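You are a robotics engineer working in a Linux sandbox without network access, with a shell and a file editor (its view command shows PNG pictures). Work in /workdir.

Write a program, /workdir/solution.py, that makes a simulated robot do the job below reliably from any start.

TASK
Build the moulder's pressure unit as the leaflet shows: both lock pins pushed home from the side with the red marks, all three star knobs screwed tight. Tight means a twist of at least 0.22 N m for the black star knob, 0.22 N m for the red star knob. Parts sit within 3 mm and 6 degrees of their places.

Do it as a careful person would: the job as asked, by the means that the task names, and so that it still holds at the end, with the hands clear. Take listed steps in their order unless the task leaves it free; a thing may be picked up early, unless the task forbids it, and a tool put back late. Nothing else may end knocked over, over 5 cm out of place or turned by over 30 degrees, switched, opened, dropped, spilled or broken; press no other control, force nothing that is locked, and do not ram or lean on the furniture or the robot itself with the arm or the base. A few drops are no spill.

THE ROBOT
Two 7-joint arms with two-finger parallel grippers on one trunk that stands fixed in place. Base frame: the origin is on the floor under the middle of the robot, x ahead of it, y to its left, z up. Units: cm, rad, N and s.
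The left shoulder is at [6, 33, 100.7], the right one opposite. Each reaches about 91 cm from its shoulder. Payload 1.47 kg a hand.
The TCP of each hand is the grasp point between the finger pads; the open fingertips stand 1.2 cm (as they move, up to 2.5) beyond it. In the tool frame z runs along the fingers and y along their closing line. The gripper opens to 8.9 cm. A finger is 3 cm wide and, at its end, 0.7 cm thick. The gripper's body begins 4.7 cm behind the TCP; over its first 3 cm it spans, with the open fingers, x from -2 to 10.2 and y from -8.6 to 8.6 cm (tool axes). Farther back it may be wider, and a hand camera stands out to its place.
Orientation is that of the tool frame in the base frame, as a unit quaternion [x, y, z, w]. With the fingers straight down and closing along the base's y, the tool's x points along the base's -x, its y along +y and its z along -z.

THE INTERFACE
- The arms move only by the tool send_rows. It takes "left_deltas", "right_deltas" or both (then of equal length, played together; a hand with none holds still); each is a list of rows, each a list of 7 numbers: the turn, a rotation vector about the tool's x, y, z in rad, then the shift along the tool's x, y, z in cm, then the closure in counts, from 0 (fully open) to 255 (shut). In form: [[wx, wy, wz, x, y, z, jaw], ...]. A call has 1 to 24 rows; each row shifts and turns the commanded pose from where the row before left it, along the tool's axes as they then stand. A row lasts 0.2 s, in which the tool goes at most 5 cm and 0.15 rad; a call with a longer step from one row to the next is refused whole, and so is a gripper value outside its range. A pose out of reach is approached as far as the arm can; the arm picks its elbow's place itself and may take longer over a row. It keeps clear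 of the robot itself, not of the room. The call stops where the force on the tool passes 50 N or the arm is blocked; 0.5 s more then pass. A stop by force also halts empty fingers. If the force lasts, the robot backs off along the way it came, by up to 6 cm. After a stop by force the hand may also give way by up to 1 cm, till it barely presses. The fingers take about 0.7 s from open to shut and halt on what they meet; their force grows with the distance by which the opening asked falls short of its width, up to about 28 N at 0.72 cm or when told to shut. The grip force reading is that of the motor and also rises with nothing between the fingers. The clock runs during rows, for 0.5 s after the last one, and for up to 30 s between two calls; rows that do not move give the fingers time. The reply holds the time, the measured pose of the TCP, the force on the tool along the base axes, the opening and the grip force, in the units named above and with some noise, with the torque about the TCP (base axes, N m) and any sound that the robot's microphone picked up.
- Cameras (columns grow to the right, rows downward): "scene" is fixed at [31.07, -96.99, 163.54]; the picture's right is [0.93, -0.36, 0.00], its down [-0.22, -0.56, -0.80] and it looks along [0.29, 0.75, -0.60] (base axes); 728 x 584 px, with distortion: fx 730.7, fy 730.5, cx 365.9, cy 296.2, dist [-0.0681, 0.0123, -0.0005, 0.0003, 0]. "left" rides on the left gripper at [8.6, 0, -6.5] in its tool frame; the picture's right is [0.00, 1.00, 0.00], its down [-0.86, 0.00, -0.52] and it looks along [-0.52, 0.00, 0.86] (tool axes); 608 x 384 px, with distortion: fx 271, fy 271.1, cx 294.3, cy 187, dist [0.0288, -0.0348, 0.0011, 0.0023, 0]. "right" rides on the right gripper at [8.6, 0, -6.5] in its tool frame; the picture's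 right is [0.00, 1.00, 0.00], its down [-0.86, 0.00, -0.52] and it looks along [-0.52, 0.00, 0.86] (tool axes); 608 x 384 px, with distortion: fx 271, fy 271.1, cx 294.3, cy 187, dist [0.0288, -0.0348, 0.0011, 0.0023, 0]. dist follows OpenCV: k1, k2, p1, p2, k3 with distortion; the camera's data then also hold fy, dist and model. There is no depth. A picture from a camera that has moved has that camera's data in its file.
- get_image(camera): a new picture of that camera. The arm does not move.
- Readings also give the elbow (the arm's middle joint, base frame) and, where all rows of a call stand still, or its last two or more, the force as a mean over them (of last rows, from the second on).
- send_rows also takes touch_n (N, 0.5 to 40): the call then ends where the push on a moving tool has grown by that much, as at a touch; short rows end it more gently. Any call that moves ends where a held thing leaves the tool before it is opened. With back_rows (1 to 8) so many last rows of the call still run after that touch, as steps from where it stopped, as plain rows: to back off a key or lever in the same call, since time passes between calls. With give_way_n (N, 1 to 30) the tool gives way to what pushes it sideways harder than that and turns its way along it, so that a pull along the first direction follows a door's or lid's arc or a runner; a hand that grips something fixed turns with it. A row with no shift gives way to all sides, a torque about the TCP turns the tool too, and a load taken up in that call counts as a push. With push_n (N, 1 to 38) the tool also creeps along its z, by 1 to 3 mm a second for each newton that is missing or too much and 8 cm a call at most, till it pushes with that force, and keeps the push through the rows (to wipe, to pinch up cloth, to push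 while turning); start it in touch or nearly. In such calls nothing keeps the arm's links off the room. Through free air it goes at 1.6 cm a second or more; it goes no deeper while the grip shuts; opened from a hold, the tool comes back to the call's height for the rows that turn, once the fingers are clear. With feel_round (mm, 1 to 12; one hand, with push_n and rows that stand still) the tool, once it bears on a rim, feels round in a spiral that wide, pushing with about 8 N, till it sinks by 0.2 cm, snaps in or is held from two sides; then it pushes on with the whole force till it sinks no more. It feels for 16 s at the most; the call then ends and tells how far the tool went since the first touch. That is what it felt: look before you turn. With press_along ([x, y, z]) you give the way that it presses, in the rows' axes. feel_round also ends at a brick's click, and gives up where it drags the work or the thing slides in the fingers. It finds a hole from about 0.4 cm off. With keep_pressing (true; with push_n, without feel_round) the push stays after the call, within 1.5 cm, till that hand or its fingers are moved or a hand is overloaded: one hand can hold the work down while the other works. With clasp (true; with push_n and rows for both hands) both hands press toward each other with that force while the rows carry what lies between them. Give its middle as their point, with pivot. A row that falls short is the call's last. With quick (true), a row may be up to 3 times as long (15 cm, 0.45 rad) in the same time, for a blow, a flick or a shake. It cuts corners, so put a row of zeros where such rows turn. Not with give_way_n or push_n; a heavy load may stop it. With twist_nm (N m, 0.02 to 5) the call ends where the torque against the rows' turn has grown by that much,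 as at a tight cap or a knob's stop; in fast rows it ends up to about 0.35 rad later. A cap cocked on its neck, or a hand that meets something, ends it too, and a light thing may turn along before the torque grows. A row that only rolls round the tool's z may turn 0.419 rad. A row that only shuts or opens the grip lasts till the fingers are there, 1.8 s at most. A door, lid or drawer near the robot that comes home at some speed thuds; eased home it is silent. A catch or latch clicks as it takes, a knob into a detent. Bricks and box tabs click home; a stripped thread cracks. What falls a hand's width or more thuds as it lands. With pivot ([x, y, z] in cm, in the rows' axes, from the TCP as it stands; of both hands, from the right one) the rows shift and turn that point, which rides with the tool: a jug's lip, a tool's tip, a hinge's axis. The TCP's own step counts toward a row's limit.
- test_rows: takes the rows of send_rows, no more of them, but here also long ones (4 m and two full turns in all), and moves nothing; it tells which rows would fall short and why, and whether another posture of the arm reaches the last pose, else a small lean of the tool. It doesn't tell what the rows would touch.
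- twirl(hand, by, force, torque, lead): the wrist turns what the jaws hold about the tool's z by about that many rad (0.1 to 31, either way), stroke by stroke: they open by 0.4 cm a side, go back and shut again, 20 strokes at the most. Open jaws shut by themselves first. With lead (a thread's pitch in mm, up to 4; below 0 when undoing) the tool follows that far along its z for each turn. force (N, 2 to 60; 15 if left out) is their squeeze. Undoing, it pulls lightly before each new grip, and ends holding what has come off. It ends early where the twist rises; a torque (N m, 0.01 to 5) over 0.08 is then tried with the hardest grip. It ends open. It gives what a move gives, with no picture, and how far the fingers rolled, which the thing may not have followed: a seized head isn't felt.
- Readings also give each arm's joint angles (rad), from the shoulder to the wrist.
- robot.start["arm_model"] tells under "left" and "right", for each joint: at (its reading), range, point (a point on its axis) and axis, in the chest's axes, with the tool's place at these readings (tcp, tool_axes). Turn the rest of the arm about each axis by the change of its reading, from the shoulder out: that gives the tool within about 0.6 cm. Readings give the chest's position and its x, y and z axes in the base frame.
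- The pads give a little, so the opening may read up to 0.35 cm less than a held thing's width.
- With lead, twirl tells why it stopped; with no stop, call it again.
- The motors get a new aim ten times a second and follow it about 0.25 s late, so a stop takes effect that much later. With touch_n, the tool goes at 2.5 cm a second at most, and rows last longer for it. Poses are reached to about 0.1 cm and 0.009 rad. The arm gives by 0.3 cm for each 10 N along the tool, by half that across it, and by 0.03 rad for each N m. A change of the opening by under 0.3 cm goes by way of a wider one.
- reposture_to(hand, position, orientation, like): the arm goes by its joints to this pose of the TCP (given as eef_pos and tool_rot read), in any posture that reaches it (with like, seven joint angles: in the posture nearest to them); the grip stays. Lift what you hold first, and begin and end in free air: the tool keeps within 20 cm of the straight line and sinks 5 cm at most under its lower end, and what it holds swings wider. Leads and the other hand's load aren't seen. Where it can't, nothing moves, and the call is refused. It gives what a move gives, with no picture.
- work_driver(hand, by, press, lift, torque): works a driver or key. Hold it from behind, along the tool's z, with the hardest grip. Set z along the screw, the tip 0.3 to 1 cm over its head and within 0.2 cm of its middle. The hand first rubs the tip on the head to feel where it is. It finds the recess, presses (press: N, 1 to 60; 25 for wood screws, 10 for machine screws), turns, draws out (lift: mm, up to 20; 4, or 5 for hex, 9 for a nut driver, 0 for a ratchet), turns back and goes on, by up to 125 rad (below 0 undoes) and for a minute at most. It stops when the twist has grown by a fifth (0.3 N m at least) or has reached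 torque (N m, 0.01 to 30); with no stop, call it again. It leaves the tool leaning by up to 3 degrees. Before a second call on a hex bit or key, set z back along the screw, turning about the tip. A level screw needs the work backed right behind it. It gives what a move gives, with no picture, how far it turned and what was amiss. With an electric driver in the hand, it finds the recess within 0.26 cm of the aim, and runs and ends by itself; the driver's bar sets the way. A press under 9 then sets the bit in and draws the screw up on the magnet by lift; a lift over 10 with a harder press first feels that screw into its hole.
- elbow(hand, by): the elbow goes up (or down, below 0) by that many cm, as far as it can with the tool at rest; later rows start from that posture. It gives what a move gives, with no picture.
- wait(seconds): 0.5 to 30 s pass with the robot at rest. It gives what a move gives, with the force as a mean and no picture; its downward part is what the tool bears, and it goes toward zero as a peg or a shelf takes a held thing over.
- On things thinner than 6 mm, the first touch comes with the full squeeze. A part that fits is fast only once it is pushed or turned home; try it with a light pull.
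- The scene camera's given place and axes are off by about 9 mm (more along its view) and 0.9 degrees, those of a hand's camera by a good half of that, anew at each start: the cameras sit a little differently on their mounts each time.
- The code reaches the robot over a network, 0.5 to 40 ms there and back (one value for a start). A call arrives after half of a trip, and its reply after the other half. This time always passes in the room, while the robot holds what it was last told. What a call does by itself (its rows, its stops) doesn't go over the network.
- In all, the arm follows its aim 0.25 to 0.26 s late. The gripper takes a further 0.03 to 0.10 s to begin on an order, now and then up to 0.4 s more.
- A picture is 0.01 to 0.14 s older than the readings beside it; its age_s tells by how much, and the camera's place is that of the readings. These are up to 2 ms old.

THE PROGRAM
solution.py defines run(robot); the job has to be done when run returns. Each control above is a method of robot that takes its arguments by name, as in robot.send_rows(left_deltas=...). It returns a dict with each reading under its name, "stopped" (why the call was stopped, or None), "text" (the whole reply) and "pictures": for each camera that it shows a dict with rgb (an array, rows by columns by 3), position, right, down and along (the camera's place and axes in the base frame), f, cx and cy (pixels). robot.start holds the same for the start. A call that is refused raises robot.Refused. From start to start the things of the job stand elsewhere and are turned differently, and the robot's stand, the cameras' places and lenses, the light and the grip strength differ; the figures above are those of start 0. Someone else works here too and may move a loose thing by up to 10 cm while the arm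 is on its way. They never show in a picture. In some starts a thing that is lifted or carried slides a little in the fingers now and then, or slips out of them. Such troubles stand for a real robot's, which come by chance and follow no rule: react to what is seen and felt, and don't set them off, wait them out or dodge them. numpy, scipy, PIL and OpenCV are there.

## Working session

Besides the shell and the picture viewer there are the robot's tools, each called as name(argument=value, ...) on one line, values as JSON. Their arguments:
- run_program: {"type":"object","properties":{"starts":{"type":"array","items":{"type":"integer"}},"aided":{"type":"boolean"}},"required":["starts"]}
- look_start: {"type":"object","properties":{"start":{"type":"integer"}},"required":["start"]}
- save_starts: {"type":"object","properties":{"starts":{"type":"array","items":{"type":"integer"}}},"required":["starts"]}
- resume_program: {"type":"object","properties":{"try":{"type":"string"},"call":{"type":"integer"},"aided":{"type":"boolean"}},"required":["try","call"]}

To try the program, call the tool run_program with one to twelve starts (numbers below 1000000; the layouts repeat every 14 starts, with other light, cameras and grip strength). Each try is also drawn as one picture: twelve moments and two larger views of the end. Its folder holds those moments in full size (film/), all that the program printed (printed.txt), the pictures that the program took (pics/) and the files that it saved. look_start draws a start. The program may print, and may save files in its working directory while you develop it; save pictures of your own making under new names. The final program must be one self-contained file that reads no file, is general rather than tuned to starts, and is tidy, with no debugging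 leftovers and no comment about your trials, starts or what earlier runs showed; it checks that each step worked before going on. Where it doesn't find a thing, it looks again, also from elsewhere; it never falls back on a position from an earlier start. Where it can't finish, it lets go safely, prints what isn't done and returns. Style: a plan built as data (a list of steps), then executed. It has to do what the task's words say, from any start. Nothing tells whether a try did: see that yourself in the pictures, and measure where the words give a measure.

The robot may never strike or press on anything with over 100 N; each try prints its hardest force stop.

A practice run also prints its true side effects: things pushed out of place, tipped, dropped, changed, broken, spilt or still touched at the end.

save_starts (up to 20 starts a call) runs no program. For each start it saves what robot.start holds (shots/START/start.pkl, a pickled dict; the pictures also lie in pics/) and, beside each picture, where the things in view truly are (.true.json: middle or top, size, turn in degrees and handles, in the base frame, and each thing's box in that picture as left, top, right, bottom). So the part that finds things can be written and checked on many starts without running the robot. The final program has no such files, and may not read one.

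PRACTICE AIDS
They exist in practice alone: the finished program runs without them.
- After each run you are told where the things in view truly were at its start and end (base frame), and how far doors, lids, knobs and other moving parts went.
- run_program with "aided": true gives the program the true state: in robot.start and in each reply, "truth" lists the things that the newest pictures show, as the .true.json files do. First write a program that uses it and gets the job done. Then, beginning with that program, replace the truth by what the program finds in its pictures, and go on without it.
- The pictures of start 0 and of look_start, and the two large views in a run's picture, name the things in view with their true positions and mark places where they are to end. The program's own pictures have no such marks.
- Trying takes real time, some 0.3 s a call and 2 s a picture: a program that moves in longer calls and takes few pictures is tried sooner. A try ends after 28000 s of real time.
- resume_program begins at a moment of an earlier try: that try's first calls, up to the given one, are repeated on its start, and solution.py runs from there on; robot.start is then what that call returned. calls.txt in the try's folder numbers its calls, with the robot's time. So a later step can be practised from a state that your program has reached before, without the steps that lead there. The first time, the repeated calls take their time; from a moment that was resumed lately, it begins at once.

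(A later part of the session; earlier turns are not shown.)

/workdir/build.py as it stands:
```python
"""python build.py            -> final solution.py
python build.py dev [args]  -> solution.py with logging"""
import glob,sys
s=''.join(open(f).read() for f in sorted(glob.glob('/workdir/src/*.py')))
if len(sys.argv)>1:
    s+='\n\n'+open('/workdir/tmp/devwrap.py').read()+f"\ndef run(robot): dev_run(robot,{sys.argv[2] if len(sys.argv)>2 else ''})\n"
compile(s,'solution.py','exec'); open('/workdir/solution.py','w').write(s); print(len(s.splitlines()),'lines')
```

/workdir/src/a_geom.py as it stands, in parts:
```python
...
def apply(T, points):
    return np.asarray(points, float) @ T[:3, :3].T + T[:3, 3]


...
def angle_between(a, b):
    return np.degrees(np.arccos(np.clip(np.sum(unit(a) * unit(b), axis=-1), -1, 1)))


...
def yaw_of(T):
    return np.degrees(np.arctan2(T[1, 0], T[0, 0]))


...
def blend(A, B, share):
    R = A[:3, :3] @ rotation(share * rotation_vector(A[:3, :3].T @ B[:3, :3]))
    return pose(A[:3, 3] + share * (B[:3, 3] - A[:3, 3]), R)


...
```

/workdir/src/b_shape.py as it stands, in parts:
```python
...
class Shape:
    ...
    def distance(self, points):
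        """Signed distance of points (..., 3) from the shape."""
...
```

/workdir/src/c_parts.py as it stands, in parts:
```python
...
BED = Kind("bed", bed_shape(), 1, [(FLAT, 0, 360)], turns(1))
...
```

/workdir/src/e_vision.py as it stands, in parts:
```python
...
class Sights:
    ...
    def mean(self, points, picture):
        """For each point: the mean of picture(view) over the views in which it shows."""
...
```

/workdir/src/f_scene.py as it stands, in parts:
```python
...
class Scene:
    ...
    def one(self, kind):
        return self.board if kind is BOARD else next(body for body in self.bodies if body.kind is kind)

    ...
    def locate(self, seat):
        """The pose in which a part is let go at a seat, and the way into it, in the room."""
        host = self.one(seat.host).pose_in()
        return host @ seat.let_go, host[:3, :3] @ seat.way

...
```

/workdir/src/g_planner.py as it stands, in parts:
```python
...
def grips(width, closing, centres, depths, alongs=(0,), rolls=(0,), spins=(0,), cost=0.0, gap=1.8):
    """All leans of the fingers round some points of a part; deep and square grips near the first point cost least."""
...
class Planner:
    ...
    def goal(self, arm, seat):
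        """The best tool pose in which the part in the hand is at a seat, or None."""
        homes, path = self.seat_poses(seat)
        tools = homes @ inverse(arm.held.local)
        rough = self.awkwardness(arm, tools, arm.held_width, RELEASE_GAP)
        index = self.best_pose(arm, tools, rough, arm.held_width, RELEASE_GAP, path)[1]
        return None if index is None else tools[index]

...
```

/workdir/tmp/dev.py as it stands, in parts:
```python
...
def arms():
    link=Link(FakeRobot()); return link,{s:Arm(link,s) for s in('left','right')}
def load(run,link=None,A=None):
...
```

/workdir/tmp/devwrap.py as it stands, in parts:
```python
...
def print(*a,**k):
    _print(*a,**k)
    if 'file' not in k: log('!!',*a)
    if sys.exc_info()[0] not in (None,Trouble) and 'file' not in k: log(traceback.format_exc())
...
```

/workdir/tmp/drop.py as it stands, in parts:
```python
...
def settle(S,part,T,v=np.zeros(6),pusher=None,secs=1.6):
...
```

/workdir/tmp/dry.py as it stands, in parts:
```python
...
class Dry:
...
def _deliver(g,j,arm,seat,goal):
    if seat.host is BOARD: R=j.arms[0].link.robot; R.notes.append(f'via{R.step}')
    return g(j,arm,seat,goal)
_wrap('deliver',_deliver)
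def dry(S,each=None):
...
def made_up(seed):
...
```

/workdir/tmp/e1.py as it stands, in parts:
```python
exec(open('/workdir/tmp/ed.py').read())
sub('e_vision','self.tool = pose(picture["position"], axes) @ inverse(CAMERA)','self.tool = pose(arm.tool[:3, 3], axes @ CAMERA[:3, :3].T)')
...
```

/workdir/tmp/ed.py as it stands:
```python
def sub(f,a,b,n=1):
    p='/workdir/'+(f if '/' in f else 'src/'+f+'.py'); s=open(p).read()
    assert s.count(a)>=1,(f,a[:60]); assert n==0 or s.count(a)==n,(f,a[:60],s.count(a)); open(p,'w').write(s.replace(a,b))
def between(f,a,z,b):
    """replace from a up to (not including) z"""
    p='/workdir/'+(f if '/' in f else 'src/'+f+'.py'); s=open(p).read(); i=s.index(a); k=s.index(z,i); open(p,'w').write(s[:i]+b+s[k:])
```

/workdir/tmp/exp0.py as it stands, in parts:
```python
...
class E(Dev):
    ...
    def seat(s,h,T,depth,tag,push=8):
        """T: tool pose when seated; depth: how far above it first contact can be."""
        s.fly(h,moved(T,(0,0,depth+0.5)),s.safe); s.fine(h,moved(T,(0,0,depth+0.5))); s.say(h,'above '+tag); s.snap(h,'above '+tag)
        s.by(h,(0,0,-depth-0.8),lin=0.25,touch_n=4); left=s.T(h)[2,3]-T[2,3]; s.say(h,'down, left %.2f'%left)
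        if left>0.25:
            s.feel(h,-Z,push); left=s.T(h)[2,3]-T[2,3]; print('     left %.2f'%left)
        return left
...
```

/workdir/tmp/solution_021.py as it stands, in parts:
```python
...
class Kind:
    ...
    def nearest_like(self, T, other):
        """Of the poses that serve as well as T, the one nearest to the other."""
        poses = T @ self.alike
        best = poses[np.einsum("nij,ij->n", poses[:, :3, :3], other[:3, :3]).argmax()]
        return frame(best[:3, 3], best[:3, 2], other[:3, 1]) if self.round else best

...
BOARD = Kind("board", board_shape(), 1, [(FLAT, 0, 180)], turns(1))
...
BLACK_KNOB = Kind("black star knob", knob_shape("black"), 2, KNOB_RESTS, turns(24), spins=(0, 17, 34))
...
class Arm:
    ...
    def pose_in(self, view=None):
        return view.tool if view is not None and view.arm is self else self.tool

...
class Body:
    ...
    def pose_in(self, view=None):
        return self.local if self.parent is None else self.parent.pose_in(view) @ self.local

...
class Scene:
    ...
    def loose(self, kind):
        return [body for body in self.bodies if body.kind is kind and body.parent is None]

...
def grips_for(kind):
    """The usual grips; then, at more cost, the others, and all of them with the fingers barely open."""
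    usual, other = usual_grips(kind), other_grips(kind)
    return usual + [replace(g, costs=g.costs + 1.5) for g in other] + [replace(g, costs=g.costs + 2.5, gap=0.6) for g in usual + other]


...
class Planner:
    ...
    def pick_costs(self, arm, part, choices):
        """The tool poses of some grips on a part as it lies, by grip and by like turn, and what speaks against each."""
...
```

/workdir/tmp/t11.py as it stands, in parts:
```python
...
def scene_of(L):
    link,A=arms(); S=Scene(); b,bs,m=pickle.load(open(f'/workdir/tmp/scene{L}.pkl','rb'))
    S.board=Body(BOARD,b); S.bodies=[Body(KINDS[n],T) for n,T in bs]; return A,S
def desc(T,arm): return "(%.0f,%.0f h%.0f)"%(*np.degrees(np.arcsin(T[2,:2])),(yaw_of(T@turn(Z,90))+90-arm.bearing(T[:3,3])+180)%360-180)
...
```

```bash
cd /workdir; cat src/f_scene.py
```

```text
# ---------------------------------------------------------------- the things on the table

WORKSPACE = np.array([[48.0, 100.0], [-52.0, 72.0]])
TABLE_ROUND_BOARD = np.array([[-19.6, 28.0], [-55.0, 55.0]])
LIKELY, CREDIBLE, SURE = 0.3, 0.45, 0.62

# How far a part may be from its seat: turns (degrees) about and shifts (cm) along its own axes.
PLAY = {BED: ([0, 0, 0.3], [0.1, 0.1, 0.05]), PLATE: ([0, 0, 0.4], [0.06, 0.15, 0.02]), BAR: ([0, 0, 0.2], [0.05, 0.05, 0.02]),
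        UPRIGHT: ([0.2, 0.2, 0.5], [0.03, 0.03, 0]), PIN: ([0, 0, 0], [0.02, 0.02, 0.15]), GUIDE: ([0, 0, 0.2], [0.03, 0.03, 0])}


def ranks(merit, traits):
    """The rank by merit of each item among those with the same rounded traits."""
    groups = np.unique(np.rint(traits) + 0.0, axis=0, return_inverse=True)[1].ravel()
    order = np.lexsort((-merit, groups))
    return (np.arange(len(order)) - np.searchsorted(groups[order], groups[order]))[np.argsort(order)]


class Hunt:
    """A random search for the poses of a thing that best suit some views: lying in its usual ways, or (for a share
    of the tries) tumbled anyhow onto what is under it."""
    CELL = 0.4

    def __init__(self, scene, kind, sights, area, tumbled=0.6):
        self.kind, self.sights, self.tumbled, self.area = kind, sights, tumbled, area
        self.random, self.hull = np.random.default_rng(0), spread_out(kind.skin, 60)
        grid = np.stack(np.meshgrid(*[np.arange(*limits, self.CELL) for limits in area], indexing="ij"), -1)
        spots = grid.reshape(-1, 2)
        layers = [[body for body in scene.bodies if body.pose_in()[2, 3] < top] for top in (BOARD_TOP + SHOULDER, np.inf)]
        self.grounds = np.array([scene.ground(spots, filter(None, [scene.board, *bodies])).reshape(grid.shape[:2]) for bodies in layers])
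        self.grounds = ndimage.minimum_filter(self.grounds, (1, 2, 2))
        self.core = kind.shape.centres[0]
        seeds = np.column_stack([np.tile(spots, (4, 1)), np.tile(self.grounds.ravel(), 2)])
        seeds[:, 2] += np.repeat([0.2, 1.0], len(seeds) // 2) * self.random.uniform(0.3, 1 + 0.6 * min(kind.shape.radius, 5), len(seeds))
        odds = sights.mean(seeds, lambda view: view.likeness(kind.colour)) ** 3 * (scene.behind_board(seeds) < 3)
        self.seeds = seeds[odds > 0.03]
        self.odds = odds[odds > 0.03] * (0.02 + sights.mean(self.seeds, sights.clutter) * (kind.shape.halves[0, :2].min() < 2))

    def clearance(self, poses):
        """How high each pose is above the nearer of the two grounds: without the bar's storey, and with it."""
        points = apply_each(poses, self.hull)
        cells = np.clip(np.rint((points[..., :2] - self.area[:, 0]) / self.CELL).astype(int), 0, np.array(self.grounds.shape[1:]) - 1)
        low, high = (points[..., 2] - self.grounds[:, cells[..., 0], cells[..., 1]]).min(2)
        return np.where(np.abs(high) < np.abs(low), high, low)

    def sown(self, count):
        """Random poses on the ground at spots of the right colour, and which of them may tumble."""
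        free = self.random.random(count) < self.tumbled
        lays = np.array([rest[0][:3, :3] for rest in self.kind.rests])[self.random.integers(len(self.kind.rests), size=count)]
        leans = self.random.normal(size=(count, 3)) * (free * self.random.choice([0.1, 0.4, 1.5], count))[:, None]
        poses = np.tile(np.eye(4), (count, 1, 1))
        poses[:, :3, :3] = rotation(np.outer(self.random.uniform(0, 2 * np.pi, count), Z)) @ rotation(leans) @ lays
        poses[:, :3, 3] = self.random.choice(self.seeds, count, p=self.odds / self.odds.sum()) - poses[:, :3, :3] @ self.core
        poses[:, 2, 3] -= self.clearance(poses)
        return poses, free

    def varied(self, poses, free, size):
        """The poses, each shifted and turned a little at random, and a few turned end for end."""
        steps = size * self.random.normal(size=(len(poses), 6)) * (self.random.random((len(poses), 6)) < 0.6)
        steps[~free] *= [0, 0, 1, 1, 1, 0]
        middles, poses = poses[:, :3] @ np.r_[self.core, 1], poses.copy()
        poses[:, :3, :3] = rotation(1.3 * steps[:, :3] / self.kind.shape.radius) @ poses[:, :3, :3]
        poses[free & (self.random.random(len(poses)) < 0.1), :3, 1:3] *= -1
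        poses[:, :3, 3] = middles + steps[:, 3:] - poses[:, :3, :3] @ self.core
        clearance = self.clearance(poses)
        poses[:, 2, 3] += np.where(free, clearance.clip(-0.15, 0.4), 0) - clearance
        return poses

    def leads(self):
        """Spot by spot, the best poses found."""
        if not len(self.seeds):
            return
        poses, free = self.sown(40000)
        keep = np.argsort(-self.sights.colours(self.kind, poses, 8, 4))[:8000]
        poses, free = poses[keep], free[keep]
        for blur, count, size in ((4, 300, 0.5), (4, 150, 0.4), (3, 100, 0.3), (2, 60, 0.2), (1.5, 40, 0.12), (1, 40, 0)):
            poses = self.kind.righted(poses)
            merit = self.sights.colours(self.kind, poses) * (0.1 + self.sights.edges(self.kind, poses, blur)) * np.where(free, 0.92, 1)
            spots = poses[:, :3] @ np.r_[self.core, 1]
            merit *= ((spots[:, :2] > self.area[:, 0]) & (spots[:, :2] < self.area[:, 1])).all(1)
            keep = np.flatnonzero(ranks(merit, np.column_stack([spots / 1.5, 1.4 * poses[:, :3, 2], free])) == 0)
            keep = keep[np.argsort(-merit[keep] / (1 + 6 * ranks(merit[keep], spots[keep, :2] / 8) / count))[:count]]
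            poses, free, merit = poses[keep], free[keep], merit[keep]
            if size:
                brood = np.tile(np.arange(len(poses)), 3000 // count)
                poses, free = np.vstack([poses, self.varied(poses[brood], free[brood], size)]), np.r_[free, free[brood]]
        while len(poses):
            here = np.linalg.norm((poses - poses[0])[:, :2] @ np.r_[self.core, 1], axis=1) < 1 + 0.5 * self.kind.shape.radius
            good = here & (merit >= 0.7 * merit[0])
            yield [*poses[good & ~free][:2], *poses[good & free][:4]]
            poses, free, merit = poses[~here], free[~here], merit[~here]


class Scene:
    """Where everything is believed to be."""

    def __init__(self):
        self.board = None
        self.bodies = []

    def one(self, kind):
        return self.board if kind is BOARD else next(body for body in self.bodies if body.kind is kind)

    def loose(self, kind):
        return [body for body in self.bodies if body.kind is kind and body.parent is None]

    @contextlib.contextmanager
    def without(self, part):
        bodies, self.bodies = self.bodies, [body for body in self.bodies if body is not part]
        try:
            yield
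        finally:
            self.bodies = bodies

    def locate(self, seat):
        """The pose in which a part is let go at a seat, and the way into it, in the room."""
        host = self.one(seat.host).pose_in()
        return host @ seat.let_go, host[:3, :3] @ seat.way

    def distance(self, points, skip=None):
        """How far points are from the table and what is on it; exact up to a few centimetres."""
        x, y, z = flat = np.ascontiguousarray(points.reshape(-1, 3).T, np.float32)
        nearest = z - TABLE_TOP
        for body in filter(None, [self.board, *self.bodies]):
            if body is not skip and not isinstance(body.parent, Arm):
                shape, T = body.kind.shape, body.pose_in()
                middle, reach = apply(T, shape.middle).tolist(), (np.abs(T[:3, :3]) @ (shape.high - shape.middle) + 5).tolist()
                near = np.flatnonzero((np.abs(x - middle[0]) < reach[0]) & (np.abs(y - middle[1]) < reach[1]) & (z < middle[2] + reach[2]))
                if len(near):
                    nearest[near] = np.minimum(nearest[near], shape.distance((T[:3, :3].T @ (flat[:, near] - T[:3, 3:])).T))
        return nearest.reshape(points.shape[:-1])

    def behind_board(self, points):
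        """How deep points are in the space where the leaflet leans."""
        x, y, z = np.moveaxis(points if self.board is None else apply(inverse(self.board.local), points), -1, 0)
        return np.zeros_like(x) if self.board is None else np.maximum(0, np.minimum(y - 17.5 - 0.47 * (z + 1), 28 - np.abs(x)))

    def ground(self, spots, bodies=()):
        """The height of the table, the board or the bodies at each spot (x, y)."""
        points = np.column_stack([spots, np.full(len(spots), TABLE_TOP)])
        if self.board is None:
            return np.full(len(spots), BOARD_TOP)
        on_board = (np.abs(apply(inverse(self.board.local), points)[:, :2]) < BOARD.shape.high[:2]).all(1)
        heights = np.where(on_board, BOARD_TOP, TABLE_TOP)
        for body in bodies:
            T, shape = body.pose_in(), body.kind.shape
            eye = T[:3, 3] + 1000 * Z
            near, back = passing(shape, T, eye, unit(points - eye)), inverse(T)
            if len(near):
                entry = shape.entry(apply(back, eye), apply(back, points[near])).min(0)
                heights[near] = np.maximum(heights[near], eye[2] + entry * (TABLE_TOP - eye[2]))
        return heights

    def lies_flat(self, kind, T):
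        """Whether a thing at a pose lies on something in one of its usual ways."""
        usual = np.array([rest[0] for rest in kind.rests] + list(kind.holders))
        lean = np.abs(np.arcsin(usual[:, 2, :3].clip(-1, 1)) - np.arcsin(T[2, :3].clip(-1, 1)))[:, 2 * kind.round:]
        return lean.max(1).min() < 0.03 and abs(self.distance(apply(T, kind.skin)).min()) < 0.18

    def is_on_bed(self, part):
        return (np.abs(apply(inverse(self.one(BED).local) @ part.local, part.kind.skin)) < BED.shape.high)[:, :2].all(1).any()

    def is_borne(self, kind, T):
        """Whether the weight of a thing at a pose is over the points at which it touches other things."""
        points = apply(T, kind.skin)
        distances = self.distance(points)
        touching = points[distances < 0.4, :2].astype(np.float32)
        return abs(distances.min()) < 0.4 and cv2.pointPolygonTest(cv2.convexHull(touching), points.mean(0)[:2].tolist(), True) > -0.6

    def best_of(self, kind, starts, sights):
        """The body that fits the views best from any of these poses, and its rating."""
        closest = closest_views(sights.views, apply(starts[0], kind.shape.middle))

        def fitted(start, flat, count=2, jump=5 + int(kind.shape.radius), reaches=(3,)):
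            body, (lean, rise) = Body(kind, start), (0.5, 0.06) if flat else (5, 0.5)
            slack = body.slack([lean, lean, 6], [0.4, 0.4, rise], pose(apply(start, kind.shape.middle)))
            fit(closest[:count], [body], {body: slack}, self.bodies, (jump,), reaches)
            support, shown = edge_support(closest[:count], [body], self.bodies)
            odds = (1 if flat else 0.92) * (1 if self.is_borne(kind, body.local) else 0.7) * shown / (shown + 6)
            return odds * support * np.sqrt(sights.colours(kind, body.local[None])[0]), body.local, flat

        rivals = [fitted(T @ turn(Z, spin), self.lies_flat(kind, T)) for T in starts for spin in kind.spins]
        _, T, flat = max(rivals, key=FIRST)
        rivals += [fitted(T @ pose(slide), flat) for slide in kind.slides]
        finalists = sorted(rivals, key=FIRST)[-3:]
        rating, T, _ = max((fitted(T, flat, 4, 4, (3, 2, 1.5, 1.5)) for _, T, flat in finalists), key=FIRST)
        return Body(kind, T), rating

    def search(self, kind, views, expected=(), favour=0.15, near=None, rounds=3):
        """The likeliest thing of a kind in the views (and near a point), other than the known bodies; and its rating.
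        The expected poses are tried first, and with some favour."""
        table = self.board.local[:2, 3:] + TABLE_ROUND_BOARD
        area = table if near is None else np.clip(near[:2, None] + np.array([-14, 14]), table[:, :1], table[:, 1:])
        sights, best = Sights(views, [self.board, *self.bodies]), (None, 0.0)

        def leads():
            for T in expected:
                yield [T], favour, [body for body in self.bodies if body.kind is kind]
            hunt = Hunt(self, kind, sights, area)
            for _ in range(rounds):
                for starts in itertools.islice(hunt.leads(), 4):
                    yield starts, 0.0, self.bodies

        for starts, bonus, others in leads():
            body, rating = self.best_of(kind, starts, sights)
            if rating + bonus > best[1] and not any(overlap(body, other) for other in others):
                best = body, rating + bonus
                if rating > SURE:
                    break
        return best

    def keep_up(self, views):
        """Follow the loose things that the views show; someone may have moved them."""
        for body in [body for body in self.bodies if body.parent is None]:
            riders = [other for other in self.bodies if other.rides_on(body)]
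            fit(views, riders, {body: body.slack([0, 0, 0.5], [0.1, 0.1, 0.01])}, self.bodies, reaches=(3, 2))
            support, shown = edge_support(views, riders, self.bodies)
            if body.kind is not BED and shown > 30 and support < 0.25:
                with self.without(body):
                    found, rating = self.search(body.kind, views, near=body.local[:3, 3], rounds=1)
                body.local = found.local if rating > CREDIBLE else body.local

    def find_board(self, views):
        spots = np.stack(np.meshgrid(*[np.arange(*limits, 0.5) for limits in WORKSPACE], [BOARD_TOP]), -1)[:, :, 0]
        blue = Sights(views, ()).mean(spots.reshape(-1, 3), lambda view: view.likeness("blue"))
        blue = ndimage.binary_opening(blue.reshape(spots.shape[:2]) > 0.5, iterations=2)
        if blue.sum() < 2000:
            raise Trouble("the board is not in sight")
        centre, size, yaw = cv2.minAreaRect(spots[blue][:, :2].astype(np.float32))
        yaw = (yaw + 90 * (size[0] < size[1])) % 180 - 180
        self.board = Body(BOARD, shift(*centre, BOARD_TOP) @ turn(Z, yaw))
        fit(views, [self.board], {self.board: self.board.slack([0, 0, 2], [1, 1, 0])}, self.bodies, (12,), (5, 3, 2, 2))

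    def find_pad(self, views):
        """Roughly where the bed's pad is."""
        starts = next(Hunt(self, PAD, Sights(views, ()), WORKSPACE, tumbled=0).leads(), None)
        if starts is None:
            raise Trouble("the bed is not in sight")
        return Body(PAD, starts[0])

    def calibrate(self, views, pad):
        """Find how the cameras sit on the hands, and the bed, from views of the bed."""
        views = [view for view in views if np.linalg.norm(view.camera[:3, 3] - pad.local[:3, 3]) < 42]

        def mounts():
            return {view.arm.camera: view.arm.camera.slack([0.7] * 3, [0.6] * 3) for view in views}

        fit(views, [pad], {**mounts(), pad: pad.slack([0, 0, 3], [1, 1, 0])}, reaches=(20, 14, 8, 5, 3))
        beds = pad.local @ PAD.alike
        bed = Body(BED, beds[Sights(views, ()).colours(BED, beds).argmax()])
        fit(views, [bed], {**mounts(), bed: bed.slack([0, 0, 3], [1, 1, 0.02])}, reaches=(3, 2, 1.5, 1.5, 1.5))
        if min(edge_support([view for view in views if view.arm.camera is camera], [bed], ())[0] for camera in mounts()) < 0.45:
            raise Trouble("the views of the bed do not agree")
        return bed

    def add_parts(self, views):
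        for kind in PARTS:
            for number in range(kind.count):
                body, rating = self.search(kind, views, [self.board.local @ T for T in kind.holders[number:number + 1]])
                if rating > CREDIBLE:
                    self.bodies.append(body)

    def unit(self):
        return [body for body in self.bodies if body.rides_on(self.one(BED))]

    def track_unit(self, view, cm=0.3, degrees=1.0):
        """Fit the bed and the parts on it to a view; returns how well the view bears them out."""
        bed, members = self.one(BED), self.unit()
        fit([view], members, {bed: bed.slack([0, 0, degrees], [cm, cm, 0.02])}, self.bodies, (int(20 * cm), 4), (2,))
        slacks = {body: body.slack(*PLAY[body.kind], body.pose_in()) for body in members if body.kind in PLAY}
        fit([view], members, slacks, self.bodies, reaches=(2, 1.5, 1.5))
        return edge_support([view], members, self.bodies)[0]

    def find_unit(self, views):
        """Find the bed, with the parts on it, round where it was."""
        bed, steps = self.one(BED), np.arange(-12, 12.1, 0.6)
        top, before = next((body for body in self.unit() if body.kind is PLATE), Body(PAD, FLAT)), bed.local
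        poses = np.array([shift(x, y) for x, y in itertools.product(steps, steps)])[:, None] @ before
        poses = (poses @ np.array([turn(Z, yaw) for yaw in range(-24, 25, 4)])).reshape(-1, 4, 4)
        sights = Sights(views, [body for body in self.bodies if not body.rides_on(bed)])
        bed.local = poses[sights.colours(top.kind, poses @ top.local).argmax()]
        for view in views:
            self.track_unit(view, 0.8, 3.0)
        if edge_support(views, self.unit(), self.bodies)[0] < 0.45:
            bed.local = before
            raise Trouble("the unit is nowhere to be seen")

    def showing(self, part, eye):
        """The share of a part that other things leave to be seen from a point."""
        points = apply(part.pose_in(), part.kind.skin)
        hidden = np.zeros(len(points), bool)
        for body in self.bodies:
            if body is not part:
                back = inverse(body.pose_in())
                hidden |= body.kind.shape.hides(apply(back, eye), apply(back, points))
        return 1 - hidden.mean()

    def track(self, view, part, about, trials, sights=None):
        """Fit a part to a view, from each of some (start, degrees, cm, handicap) with that slack about a frame;
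        returns how well the view bears out the best of them."""
        found = []
        for (start, degrees, cm, handicap), spin in itertools.product(trials, part.kind.spins):
            part.local = start @ turn(Z, spin)
            slack = joined(part.slack(degrees, cm, about), part.slack([0, 0, 8 * part.kind.round], [0, 0, 0], part.pose_in()))
            fit([view], [part], {part: slack}, self.bodies, (int(3 + 30 * max(cm)), 4), (3, 2, 1.5, 1.5))
            support = edge_support([view], [part], self.bodies)[0]
            if sights:
                support *= min(1, 0.3 + sights.colours(part.kind, part.pose_in()[None], least=1)[0])
            found.append((support - handicap, support, part.local))
        _, support, part.local = max(found, key=FIRST)
        return support

    def track_held(self, view, part, doubtful=False):
        """Fit a part in the hand, where it was or where it may have slid or swung. A picture tells little of its
        distance."""
        sight = apply(part.pose_in(view), part.kind.shape.middle) - view.camera[:3, 3]
        pinch = shift(z=tip_reach(view.arm.opening) - 0.6)
        about, before = frame(apply(view.tool @ pinch, (0, 0, 0)), sight, view.tool[:3, 1]), part.local
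        down = -view.tool[2, :3] * [1, 0, 1]
        trials = [(before, [0.7, 0.7, 0.7], [0.12, 0.06, 0.05], 0), (before, [4, 7, 4], [0.6, 0.1, 0.15], 0.08)]
        slid = [moved(before, slide * down) for slide in np.arange(0.3, 3.1, 0.3)]
        trials += [(start, [1, 2, 1], [0.15, 0.06, 0.1], 0.1) for start in slid if is_pinched(part.kind, start, view.arm.opening)]
        support = self.track(view, part, about, trials)
        if doubtful or support < 0.45:
            along = before[:3, np.argmax(part.kind.shape.high)]
            slides = [0.8 * down, *np.outer(np.arange(-2, 3) * part.kind.shape.radius / 4, along)]
            starts = [moved(pinch @ turn(Y, swing) @ inverse(pinch) @ before, slide) for swing in range(-60, 61, 15) for slide in slides]
            trials = [(start, [3, 7, 3], [0.6, 0.1, 0.4], 0.12) for start in starts]
            support = self.track(view, part, about, [(part.local, [0.3] * 3, [0.03] * 3, 0), *trials])
        return support

    def track_placed(self, view, part, seat):
        """Fit a part that has been let go: where it should be, nearby, or anywhere on the way into its seat."""
        trials = [(part.local, [1, 1, 1], [0.1, 0.1, 0.1], 0), (part.local, [5, 5, 3], [0.5, 0.5, 0.5], 0.08)]
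        trials += [(part.kind.nearest_like(seat.drawn_out(out), part.local), [3, 3, 2], [0.2, 0.2, 0.2], 0.1)
                   for out in np.arange(0, seat.depth, 0.5)]
        sights = Sights([view], [body for body in self.bodies if body is not part])
        return self.track(view, part, pose(apply(part.pose_in(), part.kind.shape.middle)), trials, sights)


def is_pinched(kind, T, opening):
    """Whether a thing at a pose in the tool's frame touches both pads."""
    x, y, z = apply(T, kind.skin).T
    y = y[(np.abs(x) < 1.7) & (z < tip_reach(opening) + 0.2)]
    return len(y) > 0 and np.ptp(y) > opening - 0.5


def overlap(a, b):
    """Whether two bodies are deep in each other."""
    return b.kind.shape.distance(apply(inverse(b.pose_in()) @ a.pose_in(), np.vstack([a.kind.skin, a.kind.shape.centres]))).min() < -0.23


def closest_views(views, point):
    """The views, with those that show a point first and the closest foremost."""
    def hidden(view):
        return not (view.project(point[None], 10)[2][0] and view.meet(point[None], ())[0] > 1)

    return sorted(views, key=lambda view: (hidden(view), np.linalg.norm(view.camera[:3, 3] - point)))
```

```bash
cd /workdir; export OMP_NUM_THREADS=1 OPENBLAS_NUM_THREADS=1; python build.py >/dev/null; cmp solution.py tmp/solution_021.py && echo same; cat tmp/dev.py | head -30; (timeout 560 python tmp/dry.py 'range(100,122)' > tmp/dry_a.txt 2>&1 &) ; timeout 560 python tmp/dry.py 'range(122,144)' > tmp/dry_b.txt 2>&1; sleep 5; cat tmp/dry_a.txt tmp/dry_b.txt
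```

```text
same
import pickle,sys,glob,time,os
os.environ.setdefault('OMP_NUM_THREADS','1')
for f in sorted(glob.glob('/workdir/src/*.py')): exec(compile(open(f).read(),f,'exec'))
np.set_printoptions(precision=2,suppress=True,linewidth=170)
RUNS={int(r.split('start')[1])%14:r for r in sorted(glob.glob('/workdir/runs/01[34]_start*'))}
START0=pickle.load(open('/workdir/shots/0/start.pkl','rb'))
class FakeRobot:
    start=START0
    class Refused(Exception): pass
def arms():
    link=Link(FakeRobot()); return link,{s:Arm(link,s) for s in('left','right')}
def load(run,link=None,A=None):
    if A is None: link,A=arms()
    P=pickle.load(open(run+'/pics.pkl','rb')); V=[]
    for p in P:
        if p['cam'] not in A: V.append(None); continue
        link.readings[p['cam']+'_opening']=p['open'+p['cam']]
        link.readings[p['cam']+'_eef_pos']=np.array(p['position'])-np.column_stack([p['right'],p['down'],p['along']])@CAMERA[:3,:3].T@CAMERA[:3,3]
        v=View(p,A[p['cam']]); v.tag=p['tag']; v.p=p; V.append(v)
    truth={}
    for p in P:
        for t in p.get('truth') or []: truth[t['name'],tuple(np.round(t['centre']))]=t
    return A,V,list(truth.values())
def draw(v,seen,bodies=(),s=2):
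    im=cv2.resize(v.p['rgb'][...,::-1],None,fx=s,fy=s,interpolation=cv2.INTER_CUBIC)
    for b in seen:
        for u in v.edges(b,bodies)[1]: cv2.circle(im,tuple(np.round(((u+.5)*s-.5)*16).astype(int)),14,(0,255,255),-1,cv2.LINE_AA,4)
    return im
def sheet(ims,cols=3,out='/workdir/tmp/a.png'):
    ims=list(ims)
100 bed(66,16,-167) (2.63, 4) slide1 8s
101 bed(63,14,81) (2.56, 4)  6s
102 bed(66,18,107) (2.55, 5) FAIL screw on black star knob 2: there is no way to take the black star knob 5s
103 bed(65,8,65) (2.51, 5) via4 slide4 nopush16 11s
104 bed(63,12,-95) (2.62, 4)  6s
105 bed(65,6,103) (2.63, 6) via4 slide4 nopush17 16s
106 bed(66,-1,-9) (2.69, 9) slide10 10s
107 bed(64,5,-95) (2.63, 5)  7s
108 bed(66,6,126) (1.31, 15) via5 slide5 via14 via15 nopush17 20s
109 bed(65,4,-0) (1.87, 7) via7 slide10 via15 12s
110 bed(65,11,-179) (1.9, 15) slide10 via15 11s
111 bed(68,11,-73) (2.79, 15)  7s
112 bed(61,3,-100) (2.63, 5)  6s
113 bed(64,14,179) (2.28, 14) slide10 6s
114 bed(65,9,39) (2.5, 10) via4 slide4 nopush16 13s
115 bed(66,9,-64) (2.79, 15)  6s
116 bed(65,6,108) (1.31, 4) via4 slide4 nopush17 12s
117 bed(65,3,-109) (2.54, 15) via15 11s
118 bed(65,5,-118) (2.82, 4)  6s
119 bed(60,6,86) (2.51, 5)  5s
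120 bed(66,10,-164) (1.62, 14) slide10 via14 11s
121 bed(65,3,86) (2.52, 5) via4 slide4 14s
122 bed(69,10,-82) (2.6, 15) via15 13s
123 bed(65,7,-63) (2.79, 15)  6s
124 bed(68,14,-91) (1.68, 15) via15 10s
125 bed(64,14,65) (2.5, 14) via14 nopush16 7s
126 bed(64,6,105) (2.82, 9) nopush17 7s
127 bed(64,7,113) (1.39, 4) via4 slide4 nopush17 13s
128 bed(67,6,90) (1.81, 9)  11s
129 bed(63,8,103) (1.34, 14) via4 slide4 15s
130 bed(65,17,0) (2.5, 15) slide10 via15 7s
131 bed(66,16,-43) (1.87, 14)  6s
132 bed(61,13,-76) (2.55, 5)  6s
133 bed(66,1,-64) (2.2, 15) via14 via15 11s
134 bed(65,15,-79) (2.81, 7)  7s
135 bed(71,16,93) (1.39, 5) via5 slide5 slide10 via14 nopush17 14s
136 bed(65,1,48) (2.47, 15) slide1 via4 slide4 nopush16 15s
137 bed(65,11,169) (1.74, 15) via15 8s
138 bed(63,7,72) (2.51, 5) nopush16 6s
139 bed(70,11,-83) (1.58, 9) via14 13s
140 bed(66,11,80) (2.55, 4) via14 7s
141 bed(65,11,138) (2.79, 2) via5 slide5 11s
142 bed(68,14,82) (2.82, 7) via4 slide4 nopush16 13s
143 bed(63,12,113) (1.65, 5) via5 slide5 11s
```

```bash
cd /workdir; export OMP_NUM_THREADS=1 OPENBLAS_NUM_THREADS=1; cat > tmp/t51.py <<'E'
exec(open('/workdir/tmp/dry.py').read().split("if __name__=='__main__':\n    for key")[0])
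g0=Planner.next_leg
def nl(P,arms,parts,seat):
    leg=g0(P,arms,parts,seat); c=leg.carry
    if seat.kind in WATCH:
        print('  ',seat.kind.name,'seat',P.scene.locate(seat)[0][:3,3],'part',c.part.local[:3,3],'tilt %.0f'%angle_between(c.part.local[:3,2],Z),'direct' if leg.stop is seat else 'stop' if leg.stop else 'slide',c.arm.side,'cost %.1f leg %.1f'%(c.cost,leg.cost),'w',c.grips.width,c.grips.gap,desc(c.part.local@c.grip,c.arm),desc(c.goal,c.arm),c.goal[:3,3])
    return leg
Planner.next_leg=nl
WATCH=eval(sys.argv[2])
for key in eval(sys.argv[1]):
    S=scene_of(key)[1] if key<14 else made_up(key); B=S.one(BED).local; print(key,f'bed({B[0,3]:.0f},{B[1,3]:.0f},{yaw_of(B):.0f})','y0',S.board.local[1,3]); R=dry(S); print(' '.join(R.notes))
E
python tmp/t51.py '[0,103,121,108,135,136,141]' '[PIN]'; python tmp/t51.py '[102]' '[BLACK_KNOB]'
```

```text
0 bed(66,7,83) y0 9.526075813928367
   lock pin seat [71.79 16.79 77.64] part [ 58.3  -21.97  76.35] tilt 90 direct left cost 2.5 leg 1.0 w 1.4 1.8 (0,-15 h-134) (0,-0 h7) [71.89 16.78 79.79]
   lock pin seat [69.45 -3.07 77.64] part [ 58.29 -26.98  76.33] tilt 90 direct right cost 2.8 leg 1.3 w 1.4 1.8 (0,0 h174) (-0,-15 h-32) [68.79 -3.55 79.72]

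103 bed(65,8,65) y0 3.4879546214232087
   lock pin seat [73.08 15.44 77.65] part [ 58.14 -28.09  76.31] tilt 90 stop right cost 1.1 leg 2.5 w 1.4 1.8 (10,-0 h-5) (4,0 h119) [ 67.44 -14.65  77.87]
   lock pin seat [73.08 15.44 77.65] part [ 67.76 -14.96  75.39] tilt 96 slide right cost 0.6 leg inf w 0.1 0.0 (-0,-0 h-9) (0,0 h-11) [ 67.87 -14.52  77.66]
   lock pin seat [73.08 15.44 77.65] part [ 68.26 -12.47  75.82] tilt 96 direct left cost 2.1 leg 0.6 w 1.4 1.8 (16,0 h10) (10,-15 h-10) [72.93 14.85 79.88]
   lock pin seat [64.71 -2.73 77.65] part [ 58.2  -33.1   76.32] tilt 90 direct right cost 2.6 leg 1.1 w 1.4 1.8 (0,0 h-179) (0,-0 h-52) [64.8  -2.77 79.25]
via4 slide4 nopush16
121 bed(65,3,86) y0 4.532127782653894
   lock pin seat [70.19 12.28 77.65] part [ 58.23 -26.98  76.3 ] tilt 90 stop right cost 1.2 leg 1.2 w 1.4 1.8 (30,-0 h-6) (24,0 h44) [57.53 20.65 78.13]
   lock pin seat [70.19 12.28 77.65] part [57.53 19.92 75.39] tilt 96 slide left cost 0.6 leg inf w 0.1 0.0 (0,-0 h41) (0,0 h39) [57.84 21.44 77.66]
   lock pin seat [70.19 12.28 77.65] part [57.11 22.34 75.82] tilt 96 direct left cost 1.1 leg -0.4 w 1.4 1.8 (6,0 h-80) (0,-0 h14) [70.29 12.27 79.8 ]
   lock pin seat [68.86 -7.68 77.65] part [ 58.21 -32.01  76.32] tilt 90 direct right cost 2.6 leg 1.1 w 1.4 1.8 (0,0 h179) (0,-0 h-26) [68.96 -7.68 79.25]
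via4 slide4
108 bed(66,6,126) y0 9.526075813928367
   lock pin seat [64.08 16.54 77.65] part [ 58.3  -21.97  76.35] tilt 90 direct left cost 2.0 leg 0.5 w 1.4 1.8 (30,0 h46) (30,0 h-128) [63.98 16.46 79.86]
   lock pin seat [75.9   0.4  77.65] part [ 58.29 -26.98  76.33] tilt 90 stop right cost 1.0 leg 1.9 w 1.4 1.8 (10,-0 h-6) (4,0 h105) [57.7  -2.59 77.87]
   lock pin seat [75.9   0.4  77.65] part [58.02 -2.91 75.39] tilt 96 slide right cost 0.6 leg inf w 0.1 0.0 (0,-0 h7) (0,0 h5) [57.61 -1.49 77.66]
   lock pin seat [75.9   0.4  77.65] part [56.13 -1.54 75.83] tilt 96 direct left cost 1.8 leg 0.3 w 1.4 1.8 (16,0 h-18) (10,15 h61) [75.64  0.95 79.88]
via5 slide5 via14 via15 nopush17
135 bed(71,16,93) y0 14.662314872687618
   lock pin seat [74.83 26.06 77.65] part [ 58.26 -16.99  76.29] tilt 90 direct left cost 2.4 leg 0.9 w 1.4 1.8 (-0,-15 h-135) (-0,15 h8) [74.9  26.62 79.72]
   lock pin seat [75.92  6.09 77.65] part [ 58.29 -21.97  76.28] tilt 90 stop right cost 0.8 leg 2.0 w 1.4 1.8 (10,0 h-12) (4,0 h10) [57.42  2.52 77.87]
   lock pin seat [75.92  6.09 77.65] part [57.11  2.21 75.39] tilt 96 slide right cost 0.7 leg inf w 0.1 0.0 (0,-0 h12) (0,0 h10) [56.86  3.1  77.83]
   lock pin seat [75.92  6.09 77.65] part [56.54  5.76 75.82] tilt 96 direct left cost 2.2 leg 0.7 w 1.4 1.8 (16,0 h-134) (10,15 h24) [75.99  6.69 79.88]
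via5 slide5 slide10 via14 nopush17
136 bed(65,1,48) y0 4.524061769941927
   lock pin seat [74.91  5.45 77.65] part [ 58.26 -26.99  76.34] tilt 90 stop right cost 1.0 leg 2.1 w 1.4 1.8 (20,-0 h-6) (14,0 h-0) [57.86 18.9  78.08]
   lock pin seat [74.91  5.45 77.65] part [57.06 18.09 75.39] tilt 96 slide left cost 0.6 leg inf w 0.1 0.0 (-0,0 h36) (0,0 h33) [58.23 19.   77.7 ]
   lock pin seat [74.91  5.45 77.65] part [57.32 20.54 75.82] tilt 96 direct left cost 2.6 leg 1.1 w 1.4 1.8 (16,0 h-153) (10,-15 h-19) [74.6   4.93 79.88]
   lock pin seat [61.66 -9.53 77.65] part [ 58.26 -31.99  76.36] tilt 90 direct right cost 1.8 leg 0.3 w 1.4 1.8 (30,-0 h-0) (30,0 h116) [62.01 -9.84 79.51]
slide1 via4 slide4 nopush16
141 bed(65,11,138) y0 9.546513630065906
   lock pin seat [60.66 20.7  77.65] part [ 58.22 -22.    76.31] tilt 90 direct left cost 1.8 leg 0.3 w 1.4 1.8 (30,0 h46) (30,0 h-119) [60.57 20.6  79.86]
   lock pin seat [75.6   7.39 77.65] part [ 58.22 -27.01  76.29] tilt 90 stop right cost 0.8 leg 2.5 w 1.4 1.8 (10,-0 h-6) (4,0 h71) [ 65.54 -12.62  77.87]
   lock pin seat [75.6   7.39 77.65] part [ 65.54 -13.07  75.39] tilt 96 slide right cost 0.6 leg inf w 0.1 0.0 (0,-0 h-17) (0,0 h-19) [ 66.14 -12.27  77.66]
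   lock pin seat [75.6   7.39 77.65] part [ 65.43 -11.42  75.82] tilt 96 direct left cost 2.1 leg 0.6 w 1.4 1.8 (16,0 h-53) (10,15 h68) [75.22  7.87 79.88]
via5 slide5
102 bed(66,18,107) y0 14.662314872687618
   black star knob seat [68.54  8.34 86.05] part [ 71.08 -16.72  75.  ] tilt 0 direct right cost 0.0 leg -1.5 w 4.15 1.8 (20,-0 h1) (20,0 h-1) [68.2   8.13 89.15]
FAIL screw on black star knob 2: there is no way to take the black star knob
```

```bash
cd /workdir; export OMP_NUM_THREADS=1 OPENBLAS_NUM_THREADS=1
python - <<'E'
exec(open('tmp/ed.py').read())
sub('tmp/dry.py',"""    if seat.host is BOARD: R=j.arms[0].link.robot; R.notes.append(f'via{R.step}')
    return g(j,arm,seat,goal)""","""    part=g(j,arm,seat,goal)
    if seat.host is BOARD:
        R=j.arms[0].link.robot; R.notes.append(f'via{R.step}'); part.local=part.kind.nearest_like(j.scene.board.local@seat.home,part.local)
    return part""")
E
cat > tmp/t53.py <<'E'
exec(open('/workdir/tmp/dry.py').read().split("if __name__=='__main__':\n    for key")[0])
S=made_up(102); R=dry(S); P=Planner(S)
for b in S.bodies:
    if 'knob' in b.kind.name: print(b.kind.name,b.pose_in()[:3,3],angle_between(b.pose_in()[:3,2],Z),b.parent is None)
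k=S.loose(BLACK_KNOB)[0]
for a in R.job.arms:
    print(a.side,np.linalg.norm((k.local[:3,3]-a.shoulder)[:2]),[round(P.pick_costs(a,k,g)[1].min(),1) for g in grips_for(BLACK_KNOB)])
E
python tmp/t53.py
for r in runs/020_*; do echo -n "$r: "; awk '/check lock pin/{f=1} f&&/inspect out/{printf "%s ",$NF} f&&/push/{printf "P "} END{print ""}' $r/log.txt; done
```

```text
red star knob [ 84.53 -30.76  74.  ] 0.003066946745548998 True
black star knob [102.31 -19.7   76.78] 177.6560364273807 True
black star knob [68.54  8.34 85.3 ] 0.0 False
left 109.77980302366237 [np.float64(inf), np.float64(inf), np.float64(inf), np.float64(inf)]
right 97.21049111414221 [np.float64(inf), np.float64(inf), np.float64(inf), np.float64(inf)]
runs/020_start100: 
runs/020_start101: 0.06 0.18 P 0.02 
runs/020_start103: 0.10 0.18 P 0.03 
runs/020_start104: 0.06 0.09 
runs/020_start105: 0.07 0.08 
runs/020_start106: 0.05 0.17 P 0.06 
runs/020_start107: 0.07 0.07 
runs/020_start108: 0.11 0.09 
runs/020_start109: 0.05 0.18 P 0.00 
runs/020_start110: 0.16 P 0.04 0.08 
```

```bash
cd /workdir; export OMP_NUM_THREADS=1 OPENBLAS_NUM_THREADS=1
cat > tmp/t52.py <<'E'
# where would a part end if it fell at a random moment of being held?
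exec(open('/workdir/tmp/dry.py').read().split("if __name__=='__main__':\n    for key")[0])
Q=np.random.default_rng(int(sys.argv[3]) if len(sys.argv)>3 else 0); OUT=[]; RATE=float(os.environ.get('RATE',.6))
p0=Dry.passed
def passed(s,arm,Ts,secs,what):
    p0(s,arm,Ts,secs,what)
    if not arm.held: return
    dt=secs/(len(Ts)-1); S=s.job.scene; part=arm.held
    for a,b in zip(Ts,Ts[1:]):
        for _ in range(Q.poisson(RATE*dt)):
            T=blend(a,b,Q.random())@part.local; pts=apply(T,part.kind.skin)
            clear=S.distance(pts).min(); h=pts[:,2].min()-75
            if clear<.3: continue
            E=settle(S,part,T,np.r_[(b-a)[:3,3]/dt/100*Q.uniform(.5,1.4)+Q.normal(size=3)*.02,Q.normal(size=3)*Q.choice([1,3,6])],secs=2.0)
            far=min(np.linalg.norm((E[:3,3]-x.shoulder)[:2]) for x in s.job.arms)>88
            OUT.append((KEY,s.step,part.kind.name,what,T[0,3],h,clear,np.linalg.norm((b-a)[:2,3])/dt,E[2,3]<70,far and E[2,3]>70,np.linalg.norm((T-S.one(BED).local)[:2,3]),E))
Dry.passed=passed
for KEY in eval(sys.argv[1]):
    R=dry(scene_of(KEY)[1] if KEY<14 else made_up(KEY)); print(KEY,'held %.0f s'%sum(t[4] for t in R.trail),'total %.0f'%R.t,R.worst,' '.join(R.notes),flush=True)
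pickle.dump(OUT,open(sys.argv[2],'wb'))
E
cat > tmp/t52s.py <<'E'
import pickle,sys,numpy as np
O=sum((pickle.load(open(f,'rb')) for f in sys.argv[1:]),[])
c=lambda i:np.array([o[i] for o in O]); kind,what,x,h,v,off,far,db=c(2),c(3),c(4),c(5),c(7),c(8),c(9),c(10)
print(len(O),'off %.3f far %.3f; swing only %.3f; by distance %.3f'%(off.mean(),far.mean(),(off|far)[what=='swing'].mean(),((off|far)*v).sum()/v.sum()))
for k in sorted(set(kind)): m=kind==k; s=m&(what=='swing'); print('%-16s n %4d lost %3d (%.2f) far %d| swing n %4d lost %3d  h %.1f x %.0f v %.0f'%(k,m.sum(),(off|far)[m].sum(),(off|far)[m].mean(),far[m].sum(),s.sum(),(off|far)[s].sum(),h[s].mean(),x[s].mean(),v[s].mean()))
for lo,hi in((0,56),(56,60),(60,64),(64,70),(70,99)):
    print('x',lo,hi,' '.join('h%d-%d: %d/%d'%(a,b,(off|far)[m].sum(),m.sum()) for a,b in((-2,3),(3,6),(6,10),(10,15),(15,40)) for m in[(x>lo)&(x<=hi)&(h>a)&(h<=b)]))
E
(timeout 570 python tmp/t52.py 'range(7)' tmp/mc0a.pkl > tmp/mc_a.txt 2>&1 &); timeout 570 python tmp/t52.py 'range(7,14)' tmp/mc0b.pkl; sleep 20; cat tmp/mc_a.txt; python tmp/t52s.py tmp/mc0a.pkl tmp/mc0b.pkl
```

```text
7 held 250 s total 533 (1.35, 14) 14:r6.1 via14
8 held 250 s total 534 (2.03, 15) via15
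9 held 235 s total 501 (2.82, 6) 
10 held 247 s total 519 (2.35, 15) slide10
11 held 238 s total 494 (2.79, 15) 
12 held 236 s total 505 (2.55, 10) 
13 held 232 s total 494 (2.55, 5) 
0 held 235 s total 484 (2.57, 4) 
1 held 235 s total 502 (2.63, 5) 
2 held 235 s total 496 (2.22, 14) 
3 held 253 s total 530 (2.82, 4) 1:l10.8 slide1
4 held 231 s total 496 (2.62, 5) 
WARNING: Nan, Inf or huge value in QACC at DOF 3. The simulation is unstable. Time = 0.6890.

5 held 251 s total 516 (2.56, 4) slide10
6 held 236 s total 499 (2.62, 4) 
1587 off 0.048 far 0.007; swing only 0.040; by distance 0.040
black star knob  n  200 lost  37 (0.18) far 6| swing n   72 lost   9  h 12.8 x 69 v 8
bridge bar       n   87 lost   0 (0.00) far 0| swing n   25 lost   0  h 13.9 x 74 v 5
gap sleeve       n  109 lost   2 (0.02) far 0| swing n   37 lost   1  h 12.7 x 67 v 8
lock pin         n  284 lost  10 (0.04) far 0| swing n   71 lost   0  h 12.6 x 64 v 8
pressure plate   n  127 lost   0 (0.00) far 0| swing n   29 lost   0  h 14.1 x 67 v 8
red star knob    n  129 lost  21 (0.16) far 3| swing n   40 lost   4  h 12.6 x 73 v 9
side guide       n  279 lost   0 (0.00) far 0| swing n   88 lost   0  h 12.3 x 69 v 7
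upright          n  200 lost   6 (0.03) far 0| swing n   56 lost   1  h 12.3 x 65 v 8
washer           n  172 lost  11 (0.06) far 2| swing n   63 lost   4  h 12.4 x 74 v 8
x 0 56 h-2-3: 3/14 h3-6: 3/15 h6-10: 3/11 h10-15: 1/14 h15-40: 5/12
x 56 60 h-2-3: 0/63 h3-6: 2/65 h6-10: 4/54 h10-15: 7/61 h15-40: 8/38
x 60 64 h-2-3: 0/17 h3-6: 0/16 h6-10: 0/39 h10-15: 0/42 h15-40: 4/32
x 64 70 h-2-3: 0/23 h3-6: 0/66 h6-10: 0/110 h10-15: 7/243 h15-40: 29/245
x 70 99 h-2-3: 0/60 h3-6: 0/68 h6-10: 0/78 h10-15: 2/113 h15-40: 9/88
```

```bash
cd /workdir; export OMP_NUM_THREADS=1 OPENBLAS_NUM_THREADS=1; cat src/a_geom.py | sed -n 1,117p | grep -n -A6 "def blend\|def gap\|def moved\|def apply_each\|def spread_out"; cat build.py | head -40; ls dev* tmp/*.py | head -80 | tr '\n' ' '
```

```text
68:def apply_each(poses, points):
69-    return points @ poses[:, :3, :3].transpose(0, 2, 1) + poses[:, None, :3, 3]
70-
71-
72:def moved(T, offset):
73-    return pose(offset) @ T
74-
75-
76-def nudge(step):
77-    """The pose of a small step: a rotation vector, then a shift."""
78-    return pose(step[3:], rotation(step[:3]))
--
104:def gap(A, B):
105-    """Distance (cm) and angle (degrees) between two poses."""
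106-    step = step_of(inverse(A) @ B)
107-    return np.linalg.norm(step[3:]), np.degrees(np.linalg.norm(step[:3]))
108-
109-
110:def blend(A, B, share):
111-    R = A[:3, :3] @ rotation(share * rotation_vector(A[:3, :3].T @ B[:3, :3]))
112-    return pose(A[:3, 3] + share * (B[:3, 3] - A[:3, 3]), R)
113-
114-
115-def skew(v):
116-    return np.cross(np.eye(3), v)
"""python build.py            -> final solution.py
python build.py dev [args]  -> solution.py with logging"""
import glob,sys
s=''.join(open(f).read() for f in sorted(glob.glob('/workdir/src/*.py')))
if len(sys.argv)>1:
    s+='\n\n'+open('/workdir/tmp/devwrap.py').read()+f"\ndef run(robot): dev_run(robot,{sys.argv[2] if len(sys.argv)>2 else ''})\n"
compile(s,'solution.py','exec'); open('/workdir/solution.py','w').write(s); print(len(s.splitlines()),'lines')
tmp/ba.py tmp/ba1.py tmp/ba2.py tmp/ba3.py tmp/ba4.py tmp/ba5.py tmp/crop.py tmp/dev.py tmp/devwrap.py tmp/dims.py tmp/drop.py tmp/dry.py tmp/e1.py tmp/e10.py tmp/e11.py tmp/e12.py tmp/e13.py tmp/e14.py tmp/e15.py tmp/e16.py tmp/e17.py tmp/e18.py tmp/e19.py tmp/e2.py tmp/e20.py tmp/e21.py tmp/e22.py tmp/e23.py tmp/e24.py tmp/e25.py tmp/e26.py tmp/e27.py tmp/e28.py tmp/e3.py tmp/e4.py tmp/e5.py tmp/e6.py tmp/e7.py tmp/e8.py tmp/e9.py tmp/ed.py tmp/exp0.py tmp/grip.py tmp/kin0.py tmp/meas.py tmp/mont.py tmp/ortho.py tmp/rp.py tmp/sheet.py tmp/show.py tmp/solution_021.py tmp/t1.py tmp/t10.py tmp/t11.py tmp/t12.py tmp/t13.py tmp/t14.py tmp/t15.py tmp/t16.py tmp/t17.py tmp/t18.py tmp/t19.py tmp/t2.py tmp/t20.py tmp/t21.py tmp/t22.py tmp/t23.py tmp/t24.py tmp/t25.py tmp/t26.py tmp/t27.py tmp/t28.py tmp/t29.py tmp/t3.py tmp/t30.py tmp/t31.py tmp/t32.py tmp/t33.py tmp/t4.py tmp/t40.py ls: cannot access 'dev*': No such file or directory
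```

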